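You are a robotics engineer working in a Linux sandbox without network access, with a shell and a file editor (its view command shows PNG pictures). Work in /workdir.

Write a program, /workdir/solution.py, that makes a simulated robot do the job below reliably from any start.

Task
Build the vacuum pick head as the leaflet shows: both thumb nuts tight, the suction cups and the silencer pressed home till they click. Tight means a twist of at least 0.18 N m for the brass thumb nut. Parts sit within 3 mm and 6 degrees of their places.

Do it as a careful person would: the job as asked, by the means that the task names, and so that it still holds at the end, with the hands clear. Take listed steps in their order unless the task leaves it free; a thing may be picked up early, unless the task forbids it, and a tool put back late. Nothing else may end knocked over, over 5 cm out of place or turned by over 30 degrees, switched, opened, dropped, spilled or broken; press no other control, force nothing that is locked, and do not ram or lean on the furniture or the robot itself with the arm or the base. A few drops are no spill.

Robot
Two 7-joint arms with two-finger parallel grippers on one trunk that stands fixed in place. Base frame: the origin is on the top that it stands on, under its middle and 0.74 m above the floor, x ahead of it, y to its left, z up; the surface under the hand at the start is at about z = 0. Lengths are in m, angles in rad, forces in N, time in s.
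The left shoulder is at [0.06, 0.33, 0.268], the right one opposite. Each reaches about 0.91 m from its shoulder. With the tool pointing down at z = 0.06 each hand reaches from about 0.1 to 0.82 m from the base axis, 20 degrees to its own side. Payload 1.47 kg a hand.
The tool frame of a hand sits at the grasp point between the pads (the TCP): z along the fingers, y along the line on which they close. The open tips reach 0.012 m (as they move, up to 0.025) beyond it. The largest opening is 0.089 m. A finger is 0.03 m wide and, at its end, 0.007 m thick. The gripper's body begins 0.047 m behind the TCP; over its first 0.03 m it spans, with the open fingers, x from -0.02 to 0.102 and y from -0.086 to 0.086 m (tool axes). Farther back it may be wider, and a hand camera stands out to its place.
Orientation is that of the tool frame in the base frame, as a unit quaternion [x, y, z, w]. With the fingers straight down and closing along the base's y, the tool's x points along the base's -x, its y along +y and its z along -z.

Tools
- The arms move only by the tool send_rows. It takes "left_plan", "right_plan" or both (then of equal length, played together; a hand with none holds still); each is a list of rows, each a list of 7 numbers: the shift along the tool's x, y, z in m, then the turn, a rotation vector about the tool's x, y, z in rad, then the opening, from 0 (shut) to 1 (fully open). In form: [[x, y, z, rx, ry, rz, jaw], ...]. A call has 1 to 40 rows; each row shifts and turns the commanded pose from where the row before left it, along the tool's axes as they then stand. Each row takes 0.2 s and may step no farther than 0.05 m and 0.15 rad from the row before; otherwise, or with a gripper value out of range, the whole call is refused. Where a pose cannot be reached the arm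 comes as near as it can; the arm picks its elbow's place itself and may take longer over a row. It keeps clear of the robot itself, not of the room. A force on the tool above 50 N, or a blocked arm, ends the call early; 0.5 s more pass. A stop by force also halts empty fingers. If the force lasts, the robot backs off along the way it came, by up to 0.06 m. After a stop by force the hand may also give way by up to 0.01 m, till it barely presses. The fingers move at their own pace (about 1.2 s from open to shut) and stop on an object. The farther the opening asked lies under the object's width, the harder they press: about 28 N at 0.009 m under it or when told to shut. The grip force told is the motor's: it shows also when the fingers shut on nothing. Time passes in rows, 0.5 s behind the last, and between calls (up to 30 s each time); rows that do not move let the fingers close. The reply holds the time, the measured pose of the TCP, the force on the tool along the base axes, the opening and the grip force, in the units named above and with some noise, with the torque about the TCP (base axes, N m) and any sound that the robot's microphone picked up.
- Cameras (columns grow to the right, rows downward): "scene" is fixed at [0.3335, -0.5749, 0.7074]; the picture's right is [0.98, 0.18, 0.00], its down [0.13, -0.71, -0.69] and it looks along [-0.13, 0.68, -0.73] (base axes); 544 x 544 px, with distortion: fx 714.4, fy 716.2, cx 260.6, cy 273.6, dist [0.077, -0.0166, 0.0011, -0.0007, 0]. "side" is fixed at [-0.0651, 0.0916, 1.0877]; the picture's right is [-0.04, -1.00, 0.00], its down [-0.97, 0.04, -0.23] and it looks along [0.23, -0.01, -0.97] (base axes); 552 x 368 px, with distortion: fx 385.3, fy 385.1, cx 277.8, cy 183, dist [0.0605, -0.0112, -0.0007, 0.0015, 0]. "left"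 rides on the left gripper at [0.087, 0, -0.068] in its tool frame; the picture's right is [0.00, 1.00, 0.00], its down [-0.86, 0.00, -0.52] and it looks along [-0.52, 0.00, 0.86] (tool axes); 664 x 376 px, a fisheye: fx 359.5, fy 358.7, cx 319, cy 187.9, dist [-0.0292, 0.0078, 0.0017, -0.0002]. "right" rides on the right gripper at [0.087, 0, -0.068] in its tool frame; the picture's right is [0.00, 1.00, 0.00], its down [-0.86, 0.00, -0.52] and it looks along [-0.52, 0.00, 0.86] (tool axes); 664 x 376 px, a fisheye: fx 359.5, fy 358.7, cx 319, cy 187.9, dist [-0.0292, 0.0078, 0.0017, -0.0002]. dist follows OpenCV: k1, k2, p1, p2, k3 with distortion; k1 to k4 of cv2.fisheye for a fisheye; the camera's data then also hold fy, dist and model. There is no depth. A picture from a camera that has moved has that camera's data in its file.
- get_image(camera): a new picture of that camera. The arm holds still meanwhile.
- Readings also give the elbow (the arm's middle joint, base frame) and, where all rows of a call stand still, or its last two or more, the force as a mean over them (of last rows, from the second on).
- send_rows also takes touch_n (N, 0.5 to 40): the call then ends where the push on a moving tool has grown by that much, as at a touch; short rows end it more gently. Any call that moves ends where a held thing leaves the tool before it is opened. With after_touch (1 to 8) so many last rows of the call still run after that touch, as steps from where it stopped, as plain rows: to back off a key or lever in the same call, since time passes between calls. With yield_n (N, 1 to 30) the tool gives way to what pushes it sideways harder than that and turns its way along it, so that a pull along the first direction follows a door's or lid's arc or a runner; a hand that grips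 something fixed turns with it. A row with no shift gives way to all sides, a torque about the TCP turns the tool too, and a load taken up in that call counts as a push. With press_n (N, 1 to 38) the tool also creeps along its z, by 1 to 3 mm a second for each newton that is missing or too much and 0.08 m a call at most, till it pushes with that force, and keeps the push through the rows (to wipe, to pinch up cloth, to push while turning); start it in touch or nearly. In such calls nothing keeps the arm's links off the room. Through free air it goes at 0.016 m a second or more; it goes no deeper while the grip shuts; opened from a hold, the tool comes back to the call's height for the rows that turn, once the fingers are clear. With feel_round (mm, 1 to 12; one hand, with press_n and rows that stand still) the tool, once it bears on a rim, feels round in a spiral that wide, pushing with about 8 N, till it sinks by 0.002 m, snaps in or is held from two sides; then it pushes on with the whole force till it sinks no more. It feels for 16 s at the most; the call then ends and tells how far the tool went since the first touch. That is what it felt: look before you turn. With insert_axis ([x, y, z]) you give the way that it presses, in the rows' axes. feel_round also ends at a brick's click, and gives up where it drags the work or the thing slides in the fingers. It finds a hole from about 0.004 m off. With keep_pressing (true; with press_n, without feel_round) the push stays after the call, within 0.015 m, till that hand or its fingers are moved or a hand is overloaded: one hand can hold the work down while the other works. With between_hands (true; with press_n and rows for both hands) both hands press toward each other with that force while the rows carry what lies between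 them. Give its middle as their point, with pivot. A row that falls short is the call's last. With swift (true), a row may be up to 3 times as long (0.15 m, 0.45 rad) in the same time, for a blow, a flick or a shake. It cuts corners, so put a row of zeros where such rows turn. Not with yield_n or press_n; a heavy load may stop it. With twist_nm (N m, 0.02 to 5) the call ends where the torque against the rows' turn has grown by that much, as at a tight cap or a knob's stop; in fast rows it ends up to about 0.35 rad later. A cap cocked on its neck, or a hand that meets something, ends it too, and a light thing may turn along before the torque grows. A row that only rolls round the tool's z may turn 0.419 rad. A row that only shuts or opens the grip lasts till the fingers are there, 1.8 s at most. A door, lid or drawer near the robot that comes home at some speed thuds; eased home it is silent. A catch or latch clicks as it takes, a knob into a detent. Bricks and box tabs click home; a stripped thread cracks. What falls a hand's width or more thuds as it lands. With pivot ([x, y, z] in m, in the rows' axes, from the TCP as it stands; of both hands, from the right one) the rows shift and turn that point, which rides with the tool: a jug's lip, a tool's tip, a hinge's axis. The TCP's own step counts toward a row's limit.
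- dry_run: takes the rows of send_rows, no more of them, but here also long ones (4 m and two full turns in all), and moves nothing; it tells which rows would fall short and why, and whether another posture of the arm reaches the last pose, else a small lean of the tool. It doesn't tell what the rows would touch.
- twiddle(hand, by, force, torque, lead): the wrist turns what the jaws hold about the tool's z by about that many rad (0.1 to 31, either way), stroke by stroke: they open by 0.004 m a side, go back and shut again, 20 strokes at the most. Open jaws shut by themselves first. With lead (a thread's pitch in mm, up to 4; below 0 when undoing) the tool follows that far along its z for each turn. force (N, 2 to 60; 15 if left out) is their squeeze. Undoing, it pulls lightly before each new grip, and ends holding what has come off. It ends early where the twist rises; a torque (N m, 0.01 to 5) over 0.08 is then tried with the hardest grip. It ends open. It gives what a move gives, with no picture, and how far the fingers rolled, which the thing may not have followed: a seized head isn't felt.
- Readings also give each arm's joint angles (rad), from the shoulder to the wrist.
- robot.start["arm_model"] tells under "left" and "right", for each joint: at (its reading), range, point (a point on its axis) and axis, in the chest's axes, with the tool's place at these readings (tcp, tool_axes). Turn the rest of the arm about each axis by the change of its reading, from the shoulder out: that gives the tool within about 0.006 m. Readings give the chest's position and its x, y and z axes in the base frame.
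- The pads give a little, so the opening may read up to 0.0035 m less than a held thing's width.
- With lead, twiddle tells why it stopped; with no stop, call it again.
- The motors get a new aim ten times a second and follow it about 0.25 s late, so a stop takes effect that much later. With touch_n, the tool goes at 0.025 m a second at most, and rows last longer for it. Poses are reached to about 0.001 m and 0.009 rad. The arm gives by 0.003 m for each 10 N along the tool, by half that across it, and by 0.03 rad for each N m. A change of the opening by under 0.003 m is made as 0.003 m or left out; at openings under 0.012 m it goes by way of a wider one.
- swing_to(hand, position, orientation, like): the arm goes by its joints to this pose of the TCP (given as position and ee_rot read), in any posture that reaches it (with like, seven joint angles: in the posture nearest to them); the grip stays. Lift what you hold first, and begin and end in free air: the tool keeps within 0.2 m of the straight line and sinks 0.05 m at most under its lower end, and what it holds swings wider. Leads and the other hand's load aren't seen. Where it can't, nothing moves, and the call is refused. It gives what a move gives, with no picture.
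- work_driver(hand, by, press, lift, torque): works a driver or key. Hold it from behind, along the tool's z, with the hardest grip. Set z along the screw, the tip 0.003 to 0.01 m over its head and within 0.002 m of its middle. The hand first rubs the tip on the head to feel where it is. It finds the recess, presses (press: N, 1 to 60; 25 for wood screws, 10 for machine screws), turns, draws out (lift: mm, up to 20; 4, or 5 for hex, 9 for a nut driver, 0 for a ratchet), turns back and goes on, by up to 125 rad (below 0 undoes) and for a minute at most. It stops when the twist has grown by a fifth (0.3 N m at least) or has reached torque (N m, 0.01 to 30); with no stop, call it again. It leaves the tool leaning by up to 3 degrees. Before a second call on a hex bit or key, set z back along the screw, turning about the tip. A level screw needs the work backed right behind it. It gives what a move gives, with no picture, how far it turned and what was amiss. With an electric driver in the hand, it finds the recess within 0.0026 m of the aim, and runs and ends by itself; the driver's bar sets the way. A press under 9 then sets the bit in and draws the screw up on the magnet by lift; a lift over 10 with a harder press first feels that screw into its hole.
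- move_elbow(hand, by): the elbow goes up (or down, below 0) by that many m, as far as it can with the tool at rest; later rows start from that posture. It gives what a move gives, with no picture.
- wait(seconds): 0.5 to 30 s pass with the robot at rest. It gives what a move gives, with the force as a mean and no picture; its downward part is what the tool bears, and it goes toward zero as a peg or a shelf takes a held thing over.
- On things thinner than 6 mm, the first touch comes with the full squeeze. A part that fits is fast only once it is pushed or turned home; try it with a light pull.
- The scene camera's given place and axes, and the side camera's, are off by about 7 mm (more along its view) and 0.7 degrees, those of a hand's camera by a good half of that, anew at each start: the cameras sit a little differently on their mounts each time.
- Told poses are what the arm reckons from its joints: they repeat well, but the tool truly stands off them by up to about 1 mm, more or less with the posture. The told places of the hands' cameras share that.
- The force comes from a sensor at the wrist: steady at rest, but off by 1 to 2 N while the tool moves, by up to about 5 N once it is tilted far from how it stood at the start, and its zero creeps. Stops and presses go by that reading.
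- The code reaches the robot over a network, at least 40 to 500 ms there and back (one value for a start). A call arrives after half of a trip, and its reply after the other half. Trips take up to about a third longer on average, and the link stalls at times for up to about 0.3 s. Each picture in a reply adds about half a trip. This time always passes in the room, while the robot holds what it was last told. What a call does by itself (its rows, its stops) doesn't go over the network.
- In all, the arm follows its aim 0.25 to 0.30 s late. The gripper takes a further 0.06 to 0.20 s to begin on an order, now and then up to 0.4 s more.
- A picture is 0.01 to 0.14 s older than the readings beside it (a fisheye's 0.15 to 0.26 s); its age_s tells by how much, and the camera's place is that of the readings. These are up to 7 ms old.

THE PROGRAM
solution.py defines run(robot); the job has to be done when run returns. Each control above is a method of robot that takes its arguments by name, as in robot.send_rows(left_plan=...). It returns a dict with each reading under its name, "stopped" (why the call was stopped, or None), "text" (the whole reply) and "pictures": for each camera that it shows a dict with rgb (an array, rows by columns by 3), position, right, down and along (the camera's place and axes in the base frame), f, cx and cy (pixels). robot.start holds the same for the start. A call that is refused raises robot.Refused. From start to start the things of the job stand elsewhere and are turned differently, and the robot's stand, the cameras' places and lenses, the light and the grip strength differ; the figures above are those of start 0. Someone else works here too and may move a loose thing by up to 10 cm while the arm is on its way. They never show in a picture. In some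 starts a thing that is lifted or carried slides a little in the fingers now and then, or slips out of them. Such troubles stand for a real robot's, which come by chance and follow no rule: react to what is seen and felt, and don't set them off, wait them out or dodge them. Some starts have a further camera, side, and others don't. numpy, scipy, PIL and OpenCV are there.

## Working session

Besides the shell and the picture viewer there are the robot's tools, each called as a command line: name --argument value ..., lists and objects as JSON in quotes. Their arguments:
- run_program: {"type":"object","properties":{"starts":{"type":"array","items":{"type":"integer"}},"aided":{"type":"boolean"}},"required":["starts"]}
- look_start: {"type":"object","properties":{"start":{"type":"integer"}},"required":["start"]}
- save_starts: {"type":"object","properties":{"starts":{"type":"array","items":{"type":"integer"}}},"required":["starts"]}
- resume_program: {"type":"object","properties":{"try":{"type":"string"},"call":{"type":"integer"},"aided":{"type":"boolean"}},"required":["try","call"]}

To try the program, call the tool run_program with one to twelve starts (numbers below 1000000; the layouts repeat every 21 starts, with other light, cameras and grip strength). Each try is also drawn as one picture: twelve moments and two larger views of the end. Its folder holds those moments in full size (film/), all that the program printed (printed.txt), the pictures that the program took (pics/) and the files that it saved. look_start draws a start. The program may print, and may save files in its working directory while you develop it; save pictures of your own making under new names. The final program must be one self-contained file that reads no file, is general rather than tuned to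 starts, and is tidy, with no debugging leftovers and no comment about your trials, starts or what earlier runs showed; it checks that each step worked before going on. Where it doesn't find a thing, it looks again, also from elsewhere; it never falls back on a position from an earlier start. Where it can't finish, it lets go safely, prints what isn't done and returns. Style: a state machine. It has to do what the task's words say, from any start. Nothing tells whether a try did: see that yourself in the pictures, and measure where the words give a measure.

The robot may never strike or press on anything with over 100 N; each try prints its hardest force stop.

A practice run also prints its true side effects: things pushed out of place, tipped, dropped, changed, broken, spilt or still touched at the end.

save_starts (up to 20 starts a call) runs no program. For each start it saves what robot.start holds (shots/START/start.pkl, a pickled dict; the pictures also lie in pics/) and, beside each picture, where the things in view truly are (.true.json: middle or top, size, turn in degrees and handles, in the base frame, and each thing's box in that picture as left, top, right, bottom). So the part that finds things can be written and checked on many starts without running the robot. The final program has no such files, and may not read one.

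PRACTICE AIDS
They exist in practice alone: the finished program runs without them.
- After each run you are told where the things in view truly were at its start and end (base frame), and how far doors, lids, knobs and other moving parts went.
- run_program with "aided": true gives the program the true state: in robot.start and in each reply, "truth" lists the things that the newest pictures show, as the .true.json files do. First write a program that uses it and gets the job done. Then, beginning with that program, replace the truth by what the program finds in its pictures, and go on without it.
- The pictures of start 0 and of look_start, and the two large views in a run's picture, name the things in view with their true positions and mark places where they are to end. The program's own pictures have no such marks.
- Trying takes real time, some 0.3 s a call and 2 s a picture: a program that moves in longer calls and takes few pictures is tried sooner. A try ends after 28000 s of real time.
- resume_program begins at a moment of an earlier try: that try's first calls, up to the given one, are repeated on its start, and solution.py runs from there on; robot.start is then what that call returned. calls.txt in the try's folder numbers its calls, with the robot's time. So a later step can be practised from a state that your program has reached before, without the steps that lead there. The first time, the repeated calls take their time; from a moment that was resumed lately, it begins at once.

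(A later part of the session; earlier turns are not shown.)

```bash
cd /workdir && ls && wc -l dev/*.py
```

```text
build.sh
dev
dev_bak_0400
dev_bak_0500
pics
runs
shots
solution.py
start0
tmp
   229 dev/a_head.py
   283 dev/b_things.py
   588 dev/c_sight.py
   543 dev/d_plan.py
    34 dev/e1.py
    12 dev/e2.py
    38 dev/e3.py
    39 dev/e4.py
   122 dev/e5.py
   151 dev/e_arms.py
   430 dev/f_job.py
    13 dev/x_lift.py
    35 dev/x_survey.py
    69 dev/xlib.py
    69 dev/z_log.py
  2655 total
```

```bash
cd /workdir && cat dev/f_job.py
```

```text
# ----------------------------------------------------------------- the job

SURVEY_STOPS = [(64, 0.014), (11, 0.03), (-42, 0.06), (-95, WIDEST)]  # headings, and openings for calibrating
LEAD, TIGHT = 0.00125, 0.3  # of the studs' thread, and the twist given to the nuts
PUSH = {CUP: 24, SILENCER: 26}
WEIGHT = {MANIFOLD: 6.6, PLATE: 2.4}
RUBS = rad([90, 0, 45, 135, 90])  # the ways in which a flat part that hangs is rubbed, from the manifold's length
MOST_TROUBLES, MOST_STEPS = 14, 160  # for each seat


class State(enum.Enum):
    SURVEY = enum.auto()    # look over the whole table and calibrate the hand cameras
    CHOOSE = enum.auto()    # decide on the next errand
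    SEARCH = enum.auto()    # look elsewhere for a part that is missing
    INSPECT = enum.auto()   # look from a new side at things for which no errand is found
    APPROACH = enum.auto()  # hover over the errand's part and look at it
    DRAG = enum.auto()      # draw a part that cannot be gripped out of its tight place
    GRASP = enum.auto()
    CARRY = enum.auto()     # bring the part over its target and look at both
    SET_DOWN = enum.auto()
    LAY_IN = enum.auto()    # a flat part
    INSERT = enum.auto()    # a round part
    PRESS = enum.auto()
    SCREW = enum.auto()
    RELEASE = enum.auto()   # let go, back off and see whether the part stays
    RECOVER = enum.auto()
    FINISH = enum.auto()
    END = enum.auto()


class Job:
    """The state machine. One arm works at a time; the other one is parked."""

    def __init__(self, robot):
        self.arms = {hand: Arm(robot, hand) for hand in HANDS}
        self.arm = self.arms["right"]
        self.world = self.planner = self.errand = self.view = None
        self.todo = list(SEATS)
        self.holding = self.retaken = False
        self.way_out = []  # poses that lead the hand from its work back into free air
        self.leads = {}    # for each missing kind, the places that have yet to be looked at
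        self.troubles = self.steps = self.tries = 0

    def run(self):
        state = State.SURVEY
        while state is not State.END:
            self.steps += 1
            if self.troubles > MOST_TROUBLES or self.steps > MOST_STEPS:
                state = State.FINISH
            try:
                state = getattr(self, state.name.lower())()
            except Exception as trouble:
                print(f"{state.name}: {trouble}")
                self.troubles += 1
                state = State.END if state is State.FINISH else State.RECOVER
        print("Not done: " + ", ".join(seat.name for seat in self.todo) if self.todo else "The pick head is built.")

    # What the states share.

    @property
    def manifold(self):
        return next(iter(self.world.of_kind(MANIFOLD)), None)

    def snapshot(self, arm):
        """A picture with the pose, the opening and the parts of the robot that go with it."""
        picture, other = arm.picture(), self.arms[OTHER[arm.hand]]
        own = arm_at(arm.hand, arm.joints)[1][BEAD_LINK < 3]
        return picture, arm.tool, arm.opening, np.vstack([FIXED_BEADS, arm_beads(other.hand, other.joints), own])

    def look(self):
        arm, errand = self.arm, self.errand
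        self.view = View(*self.snapshot(arm), arm.mount, arm.tint)
        if self.holding:
            errand.thing.frame = arm.tool @ errand.hold
            found = fit_held(self.view, errand.thing)
            errand.thing.fresh = found.quality > 0.5
            if errand.thing.fresh and distance(found.frame, errand.thing.frame) > 0.0018 * errand.thing.kind.round:
                errand.thing.frame, errand.hold = found.frame, inverse(arm.tool) @ found.frame
        seat = next(iter(self.todo), None)
        self.world.look(self.view, [errand.thing] if self.holding else [], seat)
        fitted = self.manifold.fitted if self.manifold else {}
        if seat in fitted and not seat.kind.round and seat.is_home(fitted[seat]):
            self.tick_off(seat)

    def travel(self, hand, tool, goal=None):
        """Bring a hand to a pose; if it doesn't get there, the goal that this was for takes the blame."""
        if hand != self.arm.hand:
            self.travel(self.arm.hand, parked(self.arm.hand))
            self.arm = self.planner.arm = self.arms[hand]
        load = place_beads(self.errand.hold, self.errand.thing.beads()) if self.holding else NO_LOAD
        try:
            self.arm.travel(self.planner.space(hand, self.world.things), tool, load)
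        except Trouble as trouble:
            self.check_grip()
            self.blame(tool if goal is None else goal, trouble)
        self.check_grip()

    def descend(self, way, goal):
        """Go down to a goal by some poses, if the arm can; the same poses will lead it out again."""
        if not self.arm.reaches([*way, goal]):
            self.blame(goal, "the arm cannot go all the way down")
        self.way_out = way[::-1]
        self.arm.move(*way)

    def back_off(self):
        way, self.way_out = [tool for tool in self.way_out if tool[2, 3] > self.arm.aim[2, 3] + 0.001], []
        if way:
            self.arm.move(*way)

    def blame(self, tool, why):
        """Give up on a tool pose, so that the planner prefers others."""
        self.planner.failures.append((self.arm.hand, tool))
        raise Trouble(why)

    def check_grip(self):
        if self.holding and not self.arm.grips(self.errand.thing.kind):
            raise Trouble(f"the {self.errand.thing.kind.name} is not in the fingers")

    def short_of(self, height):
        """How far the held part's underside is above a height."""
        return self.arm.tool[2, 3] - self.errand.place[2, 3] + self.errand.seat.home - height

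    def come_to_entry(self, goal):
        """Bring the held part just above its seat, unless it has been taken up there."""
        seat, place = self.errand.seat, self.errand.place
        if not self.retaken:
            entry = withdrawn(place, seat.entry - seat.home + 0.007 + 0.005 * (not seat.kind.round), 0)
            self.descend([withdrawn(place), withdrawn(place, RISE, 0), entry], goal)
        self.way_out = [withdrawn(place, RISE, 0), withdrawn(place)]
        self.check_grip()

    def check_entry(self):
        seat = self.errand.seat
        self.check_grip()
        if self.short_of(max(seat.entry - 0.003, seat.sunk + 0.003)) > 0:
            self.tries += 1
            self.blame(self.errand.place, f"the {seat.kind.name} does not find its way in")

    def tick_off(self, seat):
        self.todo.remove(seat)
        self.manifold.fitted[seat] = seat.place
        self.troubles = self.steps = 0
        self.planner.failures, self.planner.tried = [], []

    def lacking(self):
        """The kinds of which fewer are known than the job still needs, the most urgent first."""
        fitted = self.manifold.fitted if self.manifold else {}
        needed = [MANIFOLD] + [seat.kind for seat in self.todo if seat not in fitted]
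        return [kind for kind in dict.fromkeys(needed) if len(self.world.of_kind(kind)) < needed.count(kind)]

    # The states. Each returns the next one.

    def survey(self):
        for arm in self.arms.values():
            arm.move(shifted(arm.aim, max(HIGH - arm.aim[2, 3], 0.001) * UP))
        self.arm, other = sorted(self.arms.values(), key=lambda arm: arm.joints[0])
        views = []
        for arm, idle, stops in ((other, self.arm, SURVEY_STOPS), (self.arm, other, SURVEY_STOPS[::-1])):
            idle.travel(Space(idle.hand, [], arm.joints), parked(idle.hand))
            shots = []
            for heading, opening in stops:
                tool = around_base(arm.hand, 0.33, rad(heading + 7 * self.troubles), HIGH, rad(12))
                arm.travel(Space(arm.hand, [], idle.joints), tool)
                arm.grip(opening)
                shots.append(self.snapshot(arm))
            arm.tint = table_colour([shot[0] for shot in shots])
            seen = [View(*shot, MOUNT, arm.tint) for shot in shots]
            arm.mount = calibrate(seen)
            for view in seen:
                view.aim(arm.mount)
            views += seen
        self.world = World(views)
        self.planner = Planner(self.world, self.arm)
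        return State.CHOOSE

    def choose(self):
        if not self.todo:
            return State.FINISH
        self.leads = {kind: self.leads.get(kind) for kind in self.lacking()}
        if any(leads != [] for leads in self.leads.values()):
            return State.SEARCH
        seat, manifold = self.todo[0], self.manifold
        if not manifold or not (seat in manifold.fitted or self.world.of_kind(seat.kind)):
            print(f"No {seat.kind.name if manifold else MANIFOLD.name} is to be found.")
            return State.FINISH
        self.planner.daring = min(0.0005 * self.troubles, 0.004)
        errand = self.planner.next_errand(manifold, self.todo)
        if not errand:
            return State.INSPECT
        self.errand = errand
        hover = withdrawn(self.errand.pick)
        if not (self.view and self.errand.hand == self.arm.hand and alike(hover, self.view.tool)):
            return State.APPROACH
        if not self.errand.thing.fresh:
            if self.errand.thing in self.world.of_kind(NUT, CUP, SILENCER) and self.troubles % 2:
                self.world.lose(self.errand.thing)
            self.blame(self.errand.pick, f"the {self.errand.thing.kind.name} does not show clearly")
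        return State.DRAG if self.errand.hold is None else State.GRASP

    def search(self):
        kind = next(kind for kind, leads in self.leads.items() if leads != [])
        leads = self.leads[kind] = self.leads[kind] or self.planner.leads(kind)
        while leads:
            point, far = leads[0]
            vantage = self.planner.vantage(point, far)
            leads[:] = [(other, span) for other, span in leads if span != far or np.linalg.norm(other - point) > 0.05]
            if vantage:
                self.travel(*vantage)
                self.arm.grip(WIDEST)
                self.look()
                points = np.array([point] + [other for other, _ in leads])
                shown = self.view.shows(points, Solids.of(self.world.of_kind(*FLAT_KINDS)))[1:]
                leads[:] = [(other, span) for (other, span), seen in zip(leads, shown)
                            if not seen or np.linalg.norm(other - self.view.eye) > span + 0.16]
                break
        return State.CHOOSE

    def inspect(self):
        seat = self.todo[0]
        things = self.world.of_kind(seat.kind) + [self.manifold] + self.planner.neighbours(self.manifold)
        vantage = self.planner.vantage(things[self.troubles % len(things)].middle, 0.14)
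        if vantage:
            self.planner.failures.append(vantage)
            self.travel(*vantage)
            self.arm.grip(WIDEST)
        raise Trouble(f"no way is found to bring a {seat.kind.name} to its seat")

    def approach(self):
        self.travel(self.errand.hand, withdrawn(self.errand.pick), self.errand.pick)
        self.arm.grip(self.errand.opening)
        self.look()
        return State.CHOOSE

    def drag(self):
        arm, errand = self.arm, self.errand
        way = errand.target[:3, 3] - errand.thing.frame[:3, 3]
        lowest = errand.pick[2, 3] - lowest_corner(errand.pick, 0.0) + 0.001
        self.planner.failures.append((arm.hand, errand.pick))
        arm.grip(0)
        self.descend([withdrawn(errand.pick), withdrawn(errand.pick, 0.015, 0)], errand.pick)
        for _ in range(5):
            arm.lower(lowest, 6)
            arm.feel(shifted(arm.aim, way / 5), 15)
        errand.thing.frame = errand.target
        self.way_out = [withdrawn(arm.aim, RISE, 0), withdrawn(errand.pick)]
        self.back_off()
        arm.grip(errand.opening)
        self.look()
        return State.CHOOSE

    def grasp(self):
        arm, errand = self.arm, self.errand
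        pick, kind = errand.pick, errand.thing.kind
        arm.grip(errand.opening)
        self.descend([withdrawn(pick), withdrawn(pick, 0), withdrawn(pick, 0, BACK / 2)], pick)
        if arm.feel(pick, 4) and distance(arm.tool, pick) > 0.002:
            self.blame(pick, f"the fingers met something above the {kind.name}")
        arm.grip(0)
        if not arm.grips(kind):
            self.blame(pick, f"the fingers shut on {arm.opening:.4f} m instead of the {kind.name}")
        errand.hold = shifted(errand.hold, carry(inverse(arm.tool), pick[:3, 3]) * [1, 0, 1])
        self.holding, self.retaken = True, errand.thing not in self.world.things
        self.tries, arm.clicked = 0, False
        if self.retaken:
            height = self.manifold.fitted.pop(errand.seat)[2, 3]
            errand.target = shifted(arm.aim @ errand.hold, (errand.seat.home - height) * UP)
            return State.INSERT if kind.round else State.LAY_IN
        self.world.things.remove(errand.thing)
        clear = shifted(pick, escape(errand.thing))
        self.way_out = [withdrawn(pick, SKIM, 0), withdrawn(clear, SKIM, 0)] if distance(pick, clear) else []
        self.way_out += [withdrawn(clear, RISE if pick[2, 3] > 0.05 else LIFT, 0), withdrawn(clear)]
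        self.back_off()
        self.check_grip()
        return State.CARRY

    def carry(self):
        self.tries, self.retaken = self.tries + 1, False
        if self.tries > 4 and self.errand.seat:
            self.errand = self.planner.renewed(replace(self.errand, seat=None, target=None), self.manifold)
        planned = self.errand.place
        self.travel(self.errand.hand, self.planner.lookout(self.errand), planned)
        self.look()
        self.errand = errand = self.planner.renewed(self.errand, self.manifold)
        if not alike(errand.place, planned):
            return State.CARRY
        if not errand.seat:
            return State.SET_DOWN
        if not self.manifold.fresh:
            self.blame(planned, "the manifold does not show clearly")
        if errand.thing.kind.round:
            return State.INSERT
        if not errand.thing.fresh:
            self.tries += 2
            raise Trouble(f"the {errand.thing.kind.name} does not show in the fingers as it should")
        return State.LAY_IN

    def set_down(self):
        arm, place = self.arm, self.errand.place
        self.descend([withdrawn(place), withdrawn(place, LIFT, 0)], place)
        self.check_grip()
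        if arm.feel(shifted(place, -0.003 * UP), 3, 0.003) and arm.tool[2, 3] > place[2, 3] + 0.002:
            arm.bear(3 + WEIGHT.get(self.errand.thing.kind, 0), leash=arm.tool[2, 3] - place[2, 3])
        if arm.tool[2, 3] > place[2, 3] + 0.008:
            self.errand.target = None
            self.blame(place, f"the {self.errand.thing.kind.name} met something above the table")
        return State.RELEASE

    def lay_in(self):
        arm, seat, place = self.arm, self.errand.seat, self.errand.place
        sunk = shifted(place, 0 if self.retaken else (seat.sunk - seat.home) * UP)
        sunk = above(sunk, seat.kind.width, MANIFOLD.top + 0.0005)
        self.come_to_entry(sunk)
        for turn in RUBS:
            if not arm.lower(sunk[2, 3], 7):
                break
            self.check_grip()
            arm.rub(self.manifold.frame[:3, :3] @ about(2, turn)[:3, 0] * 0.003)
        else:
            self.check_entry()
        return State.RELEASE

    def insert(self):
        arm, seat, place = self.arm, self.errand.seat, self.errand.place
        sunk = shifted(place, (seat.sunk - seat.home) * UP)
        self.come_to_entry(sunk)
        if self.short_of(seat.sunk) > 0:
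            arm.feel(shifted(sunk, -0.002 * UP), 3, 0.002)
        if self.short_of(seat.sunk) > 0.002:
            arm.bear(8)
            if self.short_of(seat.sunk) > 0.003:
                arm.feel_round(PUSH.get(seat.kind, 8))
            arm.bear(0)
        self.check_entry()
        if self.short_of(seat.sunk) > 0.003:
            return State.RELEASE
        return State.SCREW if seat.kind is NUT else State.PRESS

    def press(self):
        arm, seat = self.arm, self.errand.seat
        for more in (0, 9):
            if not arm.clicked:
                arm.bear(PUSH[seat.kind] + more)
        arm.bear(0)
        if self.retaken and not arm.clicked:
            if not arm.bear(-4, leash=0.003):
                self.blame(self.errand.place, f"the {seat.kind.name} does not click and comes off")
            arm.bear(0)
        if arm.clicked or self.retaken:
            self.tick_off(seat)
        return State.RELEASE

    def screw(self):
        arm, errand, seat = self.arm, self.errand, self.errand.seat
        first, last = self.planner.stroke(arm, errand.opening)
        free_turn = 2 * np.pi * self.short_of(seat.home) / LEAD
        lowest, turned = errand.place[2, 3], 0.0
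        self.holding, self.way_out = False, [withdrawn(errand.place)]
        self.manifold.fitted[seat] = lifted(seat.sunk, seat.x)
        while turned < free_turn + 20:
            start, angle = arm.wrist, last - arm.wrist
            lead = np.clip(2 * np.pi * (arm.aim[2, 3] - lowest) / max(angle, 0.1), 0, LEAD)
            stopped = angle > 0.1 and arm.roll(angle, 0.4 if turned + angle < free_turn - 3 else 0.2, lead, twist_nm=0.12)
            turned += arm.wrist - start
            for _ in range(10 * stopped):
                if arm.torque[2] > TIGHT or arm.wrist > last + 0.1:
                    break
                arm.roll(0.05, 0.025)
            if stopped and arm.torque[2] > 0.8 * TIGHT:
                self.tick_off(seat)
                return State.RELEASE
            arm.grip(NUT.width + 0.009)
            arm.roll(first - arm.wrist, 0.41)
            arm.grip(0)
            if not arm.grips(NUT):
                break
        raise Trouble("the thumb nut does not draw tight")

    def release(self):
        arm, errand = self.arm, self.errand
        thing, seat = errand.thing, errand.seat
        self.holding, self.way_out = False, [withdrawn(arm.aim, 0), withdrawn(arm.aim)]
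        if not seat:
            thing.frame = stance(replace(thing, frame=errand.target)) if aslant(thing) else errand.target
            self.world.things.append(thing)
            self.planner.tried.append(thing.middle)
        elif seat in self.todo:
            self.manifold.fitted[seat] = lifted(max(self.short_of(0), seat.home + 0.004), seat.x)
        arm.grip(errand.opening)
        self.back_off()
        self.look()
        if seat in self.todo:
            raise Trouble(f"the {seat.kind.name} is not home")
        return State.CHOOSE

    def recover(self):
        arm = self.arm
        arm.call("wait", seconds=0.5)
        if not self.planner:
            return State.SURVEY
        if self.holding and not arm.grips(self.errand.thing.kind):
            self.holding = False
            self.errand.thing.frame = arm.tool @ self.errand.hold
            self.world.lose(self.errand.thing)
        if not self.holding and arm.width == 0:
            arm.grip(max(self.errand.opening, arm.opening + 0.007))
        self.back_off()
        if self.holding:
            self.errand = self.planner.renewed(self.errand, self.manifold)
            return State.CARRY
        self.look()
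        return State.CHOOSE

    def finish(self):
        arm = self.arm
        if self.holding:
            start = arm.aim
            arm.feel(shifted(start, -min(start[2, 3], 0.15) * UP), 3)
            self.holding, self.way_out = False, [withdrawn(arm.aim, 0), withdrawn(arm.aim)]
        if arm.width == 0:
            arm.grip(arm.opening + 0.01)
        self.back_off()
        if self.planner:
            self.travel(arm.hand, parked(arm.hand))
        return State.END


def run(robot):
    Job(robot).run()
```

```bash
cd /workdir && cat dev/a_head.py dev/b_things.py
```

```text
import copy
import enum
import functools
import heapq
import itertools
from dataclasses import dataclass, field, replace

import cv2
import numpy as np
from scipy import ndimage
from scipy.spatial import ConvexHull, cKDTree
from scipy.spatial.transform import Rotation

HANDS = ("left", "right")
SIDE = {"left": -1.0, "right": 1.0}
OTHER = {"left": "right", "right": "left"}
UP = np.array([0.0, 0.0, 1.0])
rad = np.radians


class Trouble(Exception):
    """A step did not work; the state machine looks again and tries anew."""


# ---------------------------------------------------------------- geometry

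def unit(v):
    return v / np.maximum(np.linalg.norm(v, axis=-1, keepdims=True), 1e-12)


def dot(a, b):
    return np.sum(a * b, axis=-1)


def wrap(angle):
    return (angle + np.pi) % (2 * np.pi) - np.pi


def pose(shift=(0, 0, 0), turn=(0, 0, 0)):
    """4 x 4 pose (or a stack of them) from a shift and a rotation vector."""
    shift, turn = np.broadcast_arrays(np.asarray(shift, float), np.asarray(turn, float))
    out = np.zeros(shift.shape[:-1] + (4, 4))
    turns = Rotation.from_rotvec(turn.reshape(-1, 3).copy()).as_matrix()
    out[..., :3, :3] = turns.reshape(shift.shape[:-1] + (3, 3))
    out[..., :3, 3] = shift
    out[..., 3, 3] = 1
    return out


def about(axis, angle):
    """Pose (or a stack) that turns about the x, y or z axis: 0, 1 or 2."""
    return pose(turn=np.asarray(angle, float)[..., None] * np.eye(3)[axis])


def inverse(frame):
    return np.linalg.inv(frame)


def carry(frame, points):
    """Points given in a frame (or a stack of frames), in its parent frame."""
    points = np.asarray(points, float)
    if points.ndim == 1:
        return frame[..., :3, :3] @ points + frame[..., :3, 3]
    return points @ np.swapaxes(frame[..., :3, :3], -1, -2) + frame[..., None, :3, 3]


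def shifted(frame, by):
    out = np.array(frame)
    out[..., :3, 3] += by
    return out


def distance(one, other):
    return np.linalg.norm(one[:3, 3] - other[:3, 3])


def turn_of(frame):
    return Rotation.from_matrix(frame[..., :3, :3]).as_rotvec()


def yaw_of(frame):
    return np.arctan2(frame[..., 1, 0], frame[..., 0, 0])


def lean_of(frame):
    """Angle between a tool's z and straight down."""
    return np.arccos(np.clip(-frame[..., 2, 2], -1, 1))


def flat(x, y, yaw=0.0, z=0.0):
    return pose((x, y, z), (0, 0, yaw))


POINTING_DOWN = about(0, np.pi)


def tool_at(point, yaw, lean=0.0):
    """Tool pose with its x toward yaw; a positive lean tips its z that way too."""
    return shifted(about(2, yaw) @ POINTING_DOWN @ about(1, lean), point)


# -------------------------------------------------------------------- arms
# The left arm mirrors the right one. Links are given for the folded right arm.

SHOULDER = np.array([0.06, -0.33, 0.268])
JOINT_POINTS = np.array([[0, 0, 0], [0, 0, 0], [0, 0, .293], [.0525, 0, .293],
                         [.13, 0, -.0495], [.13, 0, -.0495], [.206, 0, -.1465]])
JOINT_AXES = np.array([[0, 0, 1], [0, 1, 0], [0, 0, 1], [0, 1, 0],
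                       [0, 0, -1], [0, 1, 0], [0, 0, -1]], float)
JOINT_ZERO = np.array([0, 0, 0, np.pi, 0, 0, 0])
FOLDED_TOOL = pose((.206, 0, -.2965)) @ POINTING_DOWN
WRIST_BACK, WRIST_OUT = 0.247, 0.076
UPPER_ARM, FOREARM = np.hypot(.0525, .293), np.hypot(.0775, .3425)
UPPER_BEND, FORE_BEND = np.arctan2(.0525, .293), np.arctan2(.0775, .3425)
LINKS = [(0, (0, 0, -.25), (0, 0, -.1), .048), (1, (0, 0, -.1), (0, 0, 0), .048),
         (1, (0, 0, 0), (0, .07, 0), .048), (2, (0, .08, 0), (0, .08, .118), .046),
         (2, (0, .08, .118), (0, 0, .118), .046), (2, (0, 0, .118), (0, 0, .2), .044),
         (3, (0, 0, .2), (.0525, 0, .293), .044), (4, (.0525, -.07, .293), (.13, -.07, .213), .042),
         (4, (.13, -.07, .213), (.13, 0, .15), .042), (5, (.13, 0, .15), (.13, .05, -.0495), .042),
         (6, (.13, 0, -.0495), (.206, 0, -.0495), .042), (6, (.206, 0, -.0495), (.206, 0, -.14), .041)]


def beads(start, end, radius, gap=0.03):
    """A capsule as a row of spheres (x, y, z, radius)."""
    count = int(np.ceil(np.linalg.norm(np.subtract(end, start)) / gap)) + 1
    return np.c_[np.linspace(start, end, count), np.full(count, radius)]


LINK_BEADS = [np.vstack([beads(a, b, r) for n, a, b, r in LINKS if n == link]) for link in range(7)]
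BEAD_LINK = np.concatenate([np.full(len(b), n) for n, b in enumerate(LINK_BEADS)])


def base_of(hand):
    return SHOULDER[:2] * [1, SIDE[hand]]


def mirrored(hand, tool):
    flip = np.array([1, SIDE[hand], 1, 1])
    return tool * flip * flip[:, None]


def link_frames(joints):
    """Poses of the right arm's links at these joint angles (one set or a stack)."""
    joints = np.asarray(joints, float) - JOINT_ZERO
    frames = [np.broadcast_to(pose(SHOULDER), joints.shape[:-1] + (4, 4))]
    for n, point in enumerate(JOINT_POINTS):
        frames.append(frames[-1] @ pose(point, joints[..., n, None] * JOINT_AXES[n]) @ pose(-point))
    return frames


def arm_at(hand, joints):
    """The tool's pose, and spheres that cover the arm's links."""
    frames = link_frames(joints)
    spheres = np.concatenate([place_beads(f, b) for f, b in zip(frames, LINK_BEADS)], axis=-2)
    return mirrored(hand, frames[7] @ FOLDED_TOOL), spheres * [1, SIDE[hand], 1, 1]


def place_beads(frame, spheres):
    centres = carry(frame, spheres[:, :3])
    return np.concatenate([centres, np.broadcast_to(spheres[:, 3:], centres.shape[:-1] + (1,))], -1)


def posture(hand, tool):
    """Elbow-up joint angles for tool poses, and how far (rad) they stay from the joints' ends."""
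    tool = mirrored(hand, tool)
    along = tool[..., :3, 2]
    head = tool[..., :3, 3] - WRIST_BACK * along - SHOULDER
    forearm = unit(head * [1, 1, 0]) - 0.5 * UP
    outward = np.zeros_like(head)
    for _ in range(14):
        aim = unit(forearm - dot(forearm, along)[..., None] * along)
        outward = unit(0.4 * outward + 0.6 * aim)
        wrist = head - WRIST_OUT * outward
        heading = unit(wrist * [1, 1, 0])
        reach = np.linalg.norm(wrist, axis=-1)
        at_shoulder = np.arccos(np.clip(
            (UPPER_ARM ** 2 + reach ** 2 - FOREARM ** 2) / (2 * UPPER_ARM * reach), -1, 1))
        at_elbow = np.arccos(np.clip(
            (UPPER_ARM ** 2 + FOREARM ** 2 - reach ** 2) / (2 * UPPER_ARM * FOREARM), -1, 1))
        q2 = np.arccos(wrist[..., 2] / reach) - at_shoulder - UPPER_BEND
        q4 = np.pi - at_elbow + UPPER_BEND + FORE_BEND
        forearm = np.sin(q2 + q4)[..., None] * heading + np.cos(q2 + q4)[..., None] * UP
    across, hinge = np.cross(UP, heading), np.cross(outward, along)
    q1 = np.arctan2(heading[..., 1], heading[..., 0])
    q5 = np.arctan2(dot(np.cross(across, hinge), forearm), dot(across, hinge))
    q6 = np.arccos(np.clip(dot(forearm, along), -1, 1))
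    q7 = np.arctan2(dot(np.cross(outward, tool[..., :3, 0]), along), dot(outward, tool[..., :3, 0]))
    room = np.min([2.6 - abs(q1), q2 + 1.9, 3.14 - q4, q4 - 0.75, 2.2 - abs(q5), q6 - 0.2,
                   3.0 - q6, 2.95 - abs(q7), 0.4 - 4 * np.linalg.norm(aim - outward, axis=-1)], axis=0)
    return np.stack([q1, q2, 0 * q1, q4, q5, q6, q7], -1), room


def around_base(hand, radius, heading, height, lean=0.0):
    """Tool pose at a heading from the arm's base (positive: inward), the camera on its far side."""
    point = SHOULDER * [1, 1, 0] + [radius * np.cos(heading), radius * np.sin(heading), height]
    return mirrored(hand, tool_at(point, heading, lean))


# -------------------------------------------------------------------- hand

WIDEST, HALF_FINGER = 0.0888, 0.015
BODY_BEADS = np.vstack([
    beads((0, -.016, -.095), (0, .016, -.095), .038), beads((0, -.008, -.13), (0, .008, -.13), .04),
    beads((0, -.035, -.07), (0, .035, -.07), .02), beads((.035, 0, -.13), (.08, 0, -.08), .012, .015),
    [[.088, 0, -.07, .023], [-.044, 0, -.11, .023]]])
POST_BEADS = np.vstack([[[0, 0, .01, .047], [0, 0, .04, .045]],
                        beads((-.08, 0, .1), (.045, 0, .1), .024, .015),
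                        beads((-.02, 0, .1), (-.15, 0, .7), .022, .025)])


def tip(opening):
    """How far the finger tips stand beyond the TCP."""
    return np.sqrt(0.055 ** 2 - (opening / 2 - 0.009) ** 2) - 0.0309


def finger_beads(opening):
    """Spheres that cover both fingers, in the tool's frame."""
    finger = [(x, .0035, -back, .0035) for x in np.linspace(-.0115, .0115, 5) for back in (.0035, .009, .015)]
    finger += [(x, .006, -back, .006) for x in (-.009, 0, .009) for back in (.024, .033, .042)]
    finger += [(-.005, .013, -.05, .012), (.005, .013, -.05, .012), (0, .022, -.067, .02)]
    finger = np.array(finger) + [0, opening / 2, tip(opening), 0]
    return np.vstack([finger, finger * [1, -1, 1, 1]])


def base_beads(hand):
    """Spheres that cover the flange and the plugs at an arm's foot."""
    turns = np.linspace(0, 2 * np.pi, 24, endpoint=False)
    flange = np.c_[.053 * np.cos(turns), .053 * np.sin(turns), 0 * turns + .004, 0 * turns + .011]
    return np.vstack([flange, beads((-.05, 0, .03), (-.085, 0, .03), .025, .02)]) + [*base_of(hand), 0, 0]


# ------------------------------------------------------------------ things
# A thing's frame lies in the middle of its underside, with x along its length.

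STUDS, MIDDLE, PORT = (-0.1215, 0.0725), -0.0245, 0.1215
BARBS = (-0.05, -0.025, 0.0, 0.025, 0.05)


def block(x, y, half_x, half_y, low, high, corner=0.0):
    """A box with round corners: its pose, and its half sizes with the corners' radius."""
    return pose((x, y, (low + high) / 2)), (half_x, half_y, (high - low) / 2, corner)


def pillar(x, radius, low, high):
    return block(x, 0, radius, radius, low, high, radius)


def circle(x, radius, z, count=24):
    turns = (np.arange(count) + 0.5) * 2 * np.pi / count
    return np.c_[x + radius * np.sin(turns), radius * np.cos(turns), np.full(count, z)]


def lathe(x, profile):
    """Points on a turned shape, from pairs of height and radius."""
    return np.vstack([circle(x, radius, z) for z, radius in profile])


@dataclass
class Rim:
    """Edges across which a colour's channel falls; where a side shows, they lie lower by sink."""
    colour: str
    points: np.ndarray
    along: np.ndarray
    outward: np.ndarray
    sink: float = 0.0
    side: float = 0.0  # 1 if it shows only from above, -1 if only from below


def border(colour, frame, half_x, half_y, hole=False, sink=0.0):
    """The rim of a rectangle that lies in a frame's xy plane."""
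    rows = []
    for axis, length, offset in ((0, half_x, half_y), (1, half_y, half_x)):
        along, outward = np.eye(3)[axis], np.eye(3)[1 - axis]
        steps = np.linspace(-1, 1, int(np.clip(length / 0.004, 5, 26))) * (length - 0.002)
        rows += [(step * along + side * offset * outward, along, side * outward)
                 for side in (1, -1) for step in steps]
    points, along, outward = np.swapaxes(rows, 0, 1) @ frame[:3, :3].T
    return Rim(colour, points + frame[:3, 3], along, -outward if hole else outward, sink)


def bore(colour, x, radius, z, side=1):
    outward = circle(0, 1.0, 0.0, 12)
    return Rim(colour, outward * radius + [x, 0, z], np.cross(UP, outward), -outward, side=side)


def patches(colour, *boxes):
    """Rectangles (x, y, half sizes) of one colour with bare table round them, as seen from above."""
    return [(paint, x, y, half_x + grow, half_y + grow)
            for paint, grow in (("table", 0.013), (None, 0.004), (colour, -0.001))
            for x, y, half_x, half_y in boxes]


@dataclass(eq=False)
class Kind:
    name: str
    colour: str
    solids: list
    rims: list = ()     # edges to match in pictures
    knobs: list = ()    # colours and point clouds whose outlines are matched
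    face: list = ()     # coloured rectangles to search for; round parts have none
    waist: float = 0.0  # height on which the pads are centred
    levels: list = ()   # heights to which the finger tips may come down, the best first

    def __post_init__(self):
        self.round = not self.face
        for frame, size in self.solids[:1]:
            self.half_length, self.width, self.top = size[0], 2 * size[1], frame[2, 3] + size[2]


def lifted(z, x=0.0):
    return pose((x, 0, z))


MANIFOLD = Kind(
    "manifold", "dark",
    [block(0, 0, .137, .024, 0, .024)] + [pillar(x, .004, .024, .048) for x in STUDS],
    rims=[border("dark", lifted(.024), .1372, .024, sink=.024), bore("blue", PORT, .004, .024)],
    knobs=[("blue", circle(PORT, .0072, .024))],
    face=patches("dark", (0, 0, .137, .024)) + [("blue", PORT, 0, .005, .005)], waist=.016, levels=[.006])
BARE_POCKET = Kind("pocket", "dark", [], rims=[border("pale", lifted(.024, MIDDLE), .062, .012, hole=True)])
BARE_STUDS = Kind("studs", "pale", [],
                  knobs=[("pale", lathe(x, [(.036, .0038), (.047, .0038), (.048, .003)])) for x in STUDS])
FILTER = Kind(
    "filter", "pale", [block(0, 0, .061, .011, 0, .013)],
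    rims=[border("pale", lifted(.0125), .0607, .0107)],
    face=patches("pale", (0, 0, .061, .011)), waist=.011, levels=[.004])
GASKET = Kind(
    "gasket", "red", [block(0, 0, .113, .024, 0, .004)],
    rims=[border("pale", lifted(.004), .113, .024), border("pale", lifted(.004), .064, .0125, hole=True),
          bore("pale", -.097, .0045, .004), bore("pale", .097, .0045, .004)],
    face=patches("red", (0, 0, .113, .024)) + [(None, 0, 0, .066, .015)], waist=.002, levels=[-.007, -.001])
PLATE = Kind(
    "cup plate", "pale", [block(0, 0, .113, .024, 0, .008)] + [pillar(x, .005, .008, .02) for x in BARBS],
    rims=[border("pale", lifted(.008), .113, .024),
          bore("pale", -.097, .0045, .008), bore("pale", .097, .0045, .008)],
    knobs=[("gold", np.vstack([circle(0, .006, z, 6)[:, [1, 0, 2]] + [x, 0, 0] for z in (.008, .012)]
                              + [circle(x, .0023, .02, 12)])) for x in BARBS],
    face=patches("pale", (0, 0, .113, .024)) + [("gold", x, 0, .004, .004) for x in BARBS],
    waist=.005, levels=[-.003, .001])
NUT = Kind(
    "thumb nut", "gold", [pillar(0, .014, 0, .016)],
    rims=[bore("pale", 0, .004, .016), bore("pale", 0, .004, 0, side=-1)],
    knobs=[("gold", lathe(0, [(.005, .0138), (.016, .0138)]))], waist=.012, levels=[.003, .008])
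CUP = Kind(
    "suction cup", "blue", [pillar(0, .0075, 0, .025)],
    knobs=[("blue", lathe(0, [(0, .0067), (.0137, .0075), (.025, .0075)]))],
    waist=.019, levels=[.006, .012, .017])
SILENCER = Kind(
    "silencer", "gold", [pillar(0, .0076, .008, .039), pillar(0, .004, 0, .008)],
    knobs=[("gold", lathe(0, [(.0125, .0074), (.038, .0074), (.039, .0064)]))],
    waist=.03, levels=[.017, .026])
BOARD = Kind(
    "peg board", "pale", [block(0, 0, .135, .025, 0, .016), block(0, 0, .11, .002, .016, .021)],
    rims=[border("pale", lifted(.016), .135, .025)], face=patches("pale", (0, 0, .135, .025)))
REST = Kind(
    "plate rest", "pale",
    [block(x, 0, .005, .08, 0, .014) for x in (-.078, .078)] + [block(0, 0, .073, .007, 0, .006)],
    rims=[border("pale", lifted(.014, x), .005, .08) for x in (-.078, .078)]
    + [border("pale", lifted(.006), .073, .007)],
    face=patches("pale", (-.078, 0, .005, .08), (.078, 0, .005, .08), (0, 0, .073, .007)))
SHEET = pose((0, -.018, .133), (rad(59.5), 0, 0))
EASEL = Kind(
    "leaflet", "pale", [block(0, 0, .21, .0965, 0, .004), (SHEET @ lifted(-.05), (.21, .154, .05, 0))],
    rims=[border("pale", SHEET, .21, .153)],
    face=[("table", 0, -.1, .235, .025), (None, 0, 0, .214, .1), ("pale", 0, -.07, .21, .025)])
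WALL = Kind("wall", "pale", [block(0, 0, .01, 1.5, 0, .38)])
COLUMN = Kind("arm's base", "pale", [pillar(0, .077, .037, .095), pillar(0, .066, .095, .17)])
FLAT_KINDS = (EASEL, GASKET, MANIFOLD, PLATE, BOARD, FILTER, REST)
PARTS = (MANIFOLD, FILTER, GASKET, PLATE, NUT, CUP, SILENCER)


@dataclass(eq=False)
class Seat:
    """A part's place along the manifold, and the heights of its underside on the way there."""
    name: str
    kind: Kind
    x: float
    entry: float  # where it meets the manifold if it is off centre
    sunk: float   # how deep the hand brings it before it is let go, pressed or turned
    home: float

    @property
    def place(self):
        return lifted(self.home, self.x)

    def is_home(self, place):
        """Whether a flat part that has this place on the manifold lies all the way down, at both ends."""
        return abs(place[2, 3] - self.home) < 0.003 and abs(place[2, 0]) < 0.025


SEATS = ([Seat("filter in its pocket", FILTER, MIDDLE, .024, .0205, .0145),
          Seat("gasket over the studs", GASKET, MIDDLE, .048, .032, .024),
          Seat("cup plate over the studs", PLATE, MIDDLE, .048, .032, .028)]
         + [Seat(f"thumb nut {n + 1} tight", NUT, x, .048, .0434, .036) for n, x in enumerate(STUDS)]
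         + [Seat(f"suction cup {n + 1} clicked home", CUP, MIDDLE + x, .048, .0402, .0402)
            for n, x in enumerate(BARBS)]
         + [Seat("silencer clicked home", SILENCER, PORT, .024, .017, .016)])


@dataclass(eq=False)
class Thing:
    kind: Kind
    frame: np.ndarray
    seen_from: float = 1.0                       # distance of the best look at it
    fresh: bool = False                          # whether the newest picture placed it
    fitted: dict = field(default_factory=dict)   # seats that are taken, with each part's place

    def members(self):
        """Its own kind and those of the parts on it, each with its place in the thing's frame."""
        return [(self.kind, np.eye(4))] + [(seat.kind, place) for seat, place in self.fitted.items()]

    def features(self):
        """The members whose edges show in pictures."""
        kinds = {seat.kind for seat in self.fitted}
        bare = [kind for kind, cover in ((BARE_POCKET, FILTER), (BARE_STUDS, GASKET))
                if self.kind is MANIFOLD and cover not in kinds]
        own, *parts = self.members()
        return ([own] + [(kind, np.eye(4)) for kind in bare]
                + [(kind, place) for kind, place in parts if PLATE not in kinds or kind not in (FILTER, GASKET)])

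    def placed(self):
        return [(kind, self.frame @ place) for kind, place in self.members()]

    @property
    def middle(self):
        return carry(self.frame, (0, 0, self.kind.top / 2))

    def beads(self):
        """Spheres along its solids' edges, in its own frame."""
        out = []
        for kind, place in self.members():
            for frame, (half_x, half_y, half_z, corner) in kind.solids:
                radius = min(half_y, half_z)
                counts = np.ceil((np.array([half_x, half_y, half_z]) - radius) / max(radius, 0.006)) + 1
                spans = [np.linspace(radius - half, half - radius, int(min(count, 12)))
                         for half, count in zip((half_x, half_y, half_z), counts)]
                points = np.array(list(itertools.product(*spans)))
                points = points[np.hypot(*points[:, :2].T) <= (corner or 1)]
                out.append(np.c_[carry(place @ frame, points), np.full(len(points), radius)])
        return np.vstack(out)


def resting(kind, quarters):
    """A part's frame over the point below its middle, tipped by so many quarter turns."""
    tipped = about(1, quarters * np.pi / 2)
    return lifted(np.abs(tipped[2, :3]) @ (kind.width, 0, kind.top) / 2) @ tipped @ lifted(-kind.top / 2)


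def attitude(thing):
    """Whether it stands (0), lies (1) or stands on its head (2)."""
    return int(round(np.arccos(np.clip(thing.frame[2, 2], -1, 1)) / (np.pi / 2)))


def aslant(thing):
    """Whether a flat thing leans on something with one of its long edges."""
    return not thing.kind.round and abs(thing.frame[2, 1]) > 0.14


def stance(thing):
    """The frame below its middle over which the fingers come down."""
    if aslant(thing):
        roll = np.arctan2(thing.frame[2, 1], thing.frame[2, 2])
        return shifted(thing.frame @ about(0, -roll), -thing.kind.width / 2 * abs(np.sin(roll)) * UP)
    return thing.frame @ inverse(resting(thing.kind, attitude(thing)))


class Solids:
    """The bodies of some things, for distances and lines of sight."""
    FACES = unit(np.array([[1, 0, 0], [0, 1, 0], [0, 0, 1], [1, 1, 0], [1, -1, 0]], float))

    def __init__(self, members):
        self.solids = [(inverse(frame @ place), np.array(size))
                       for kind, frame in members for place, size in kind.solids]

    @classmethod
    def of(cls, things):
        return cls([member for thing in things for member in thing.placed()])

    def __add__(self, other):
        both = Solids([])
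        both.solids = self.solids + other.solids
        return both

    def distance(self, points, enough=0.08):
        """Distance of points from the nearest body, negative inside, and at most enough."""
        spread = points.reshape(-1, 3)
        out = np.full(len(spread), enough)
        for into, size in self.solids:
            centre = -into[:3, :3].T @ into[:3, 3]
            span = np.abs(into[:3, :3].T) @ size[:3] + enough
            near = np.flatnonzero(np.abs(spread[:, 1] - centre[1]) < span[1])
            near = near[np.all(np.abs(spread[near] - centre) < span, axis=1)]
            x, y, z = (np.abs(carry(into, spread[near])) - size[:3] + size[3] * np.array([1, 1, 0])).T
            side = np.hypot(np.maximum(x, 0), np.maximum(y, 0)) + np.minimum(np.maximum(x, y), 0) - size[3]
            gap = np.hypot(np.maximum(side, 0), np.maximum(z, 0)) + np.minimum(np.maximum(side, z), 0)
            out[near] = np.minimum(out[near], gap)
        return out.reshape(points.shape[:-1])

    def depth(self, eye, rays):
        """How far rays from an eye run till they meet a body."""
        spread = rays.reshape(-1, 3)
        out = np.full(len(spread), np.inf)
        for into, size in self.solids:
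            start = carry(into, eye)
            near = np.flatnonzero((spread @ (start @ into[:3, :3])) ** 2 > start @ start - size[:3] @ size[:3])
            if len(near):
                half = np.r_[size[:3], [(size[0] + size[1] - 2 * size[3]) / np.sqrt(2) + size[3]] * 2]
                start, slope = self.FACES @ start, spread[near] @ (self.FACES @ into[:3, :3]).T + 1e-9
                one, other = (-half - start) / slope, (half - start) / slope
                enter, leave = np.minimum(one, other).max(-1), np.maximum(one, other).min(-1)
                out[near] = np.minimum(out[near], np.where((enter < leave) & (enter > 0), enter, np.inf))
        return out.reshape(rays.shape[:-1])
```

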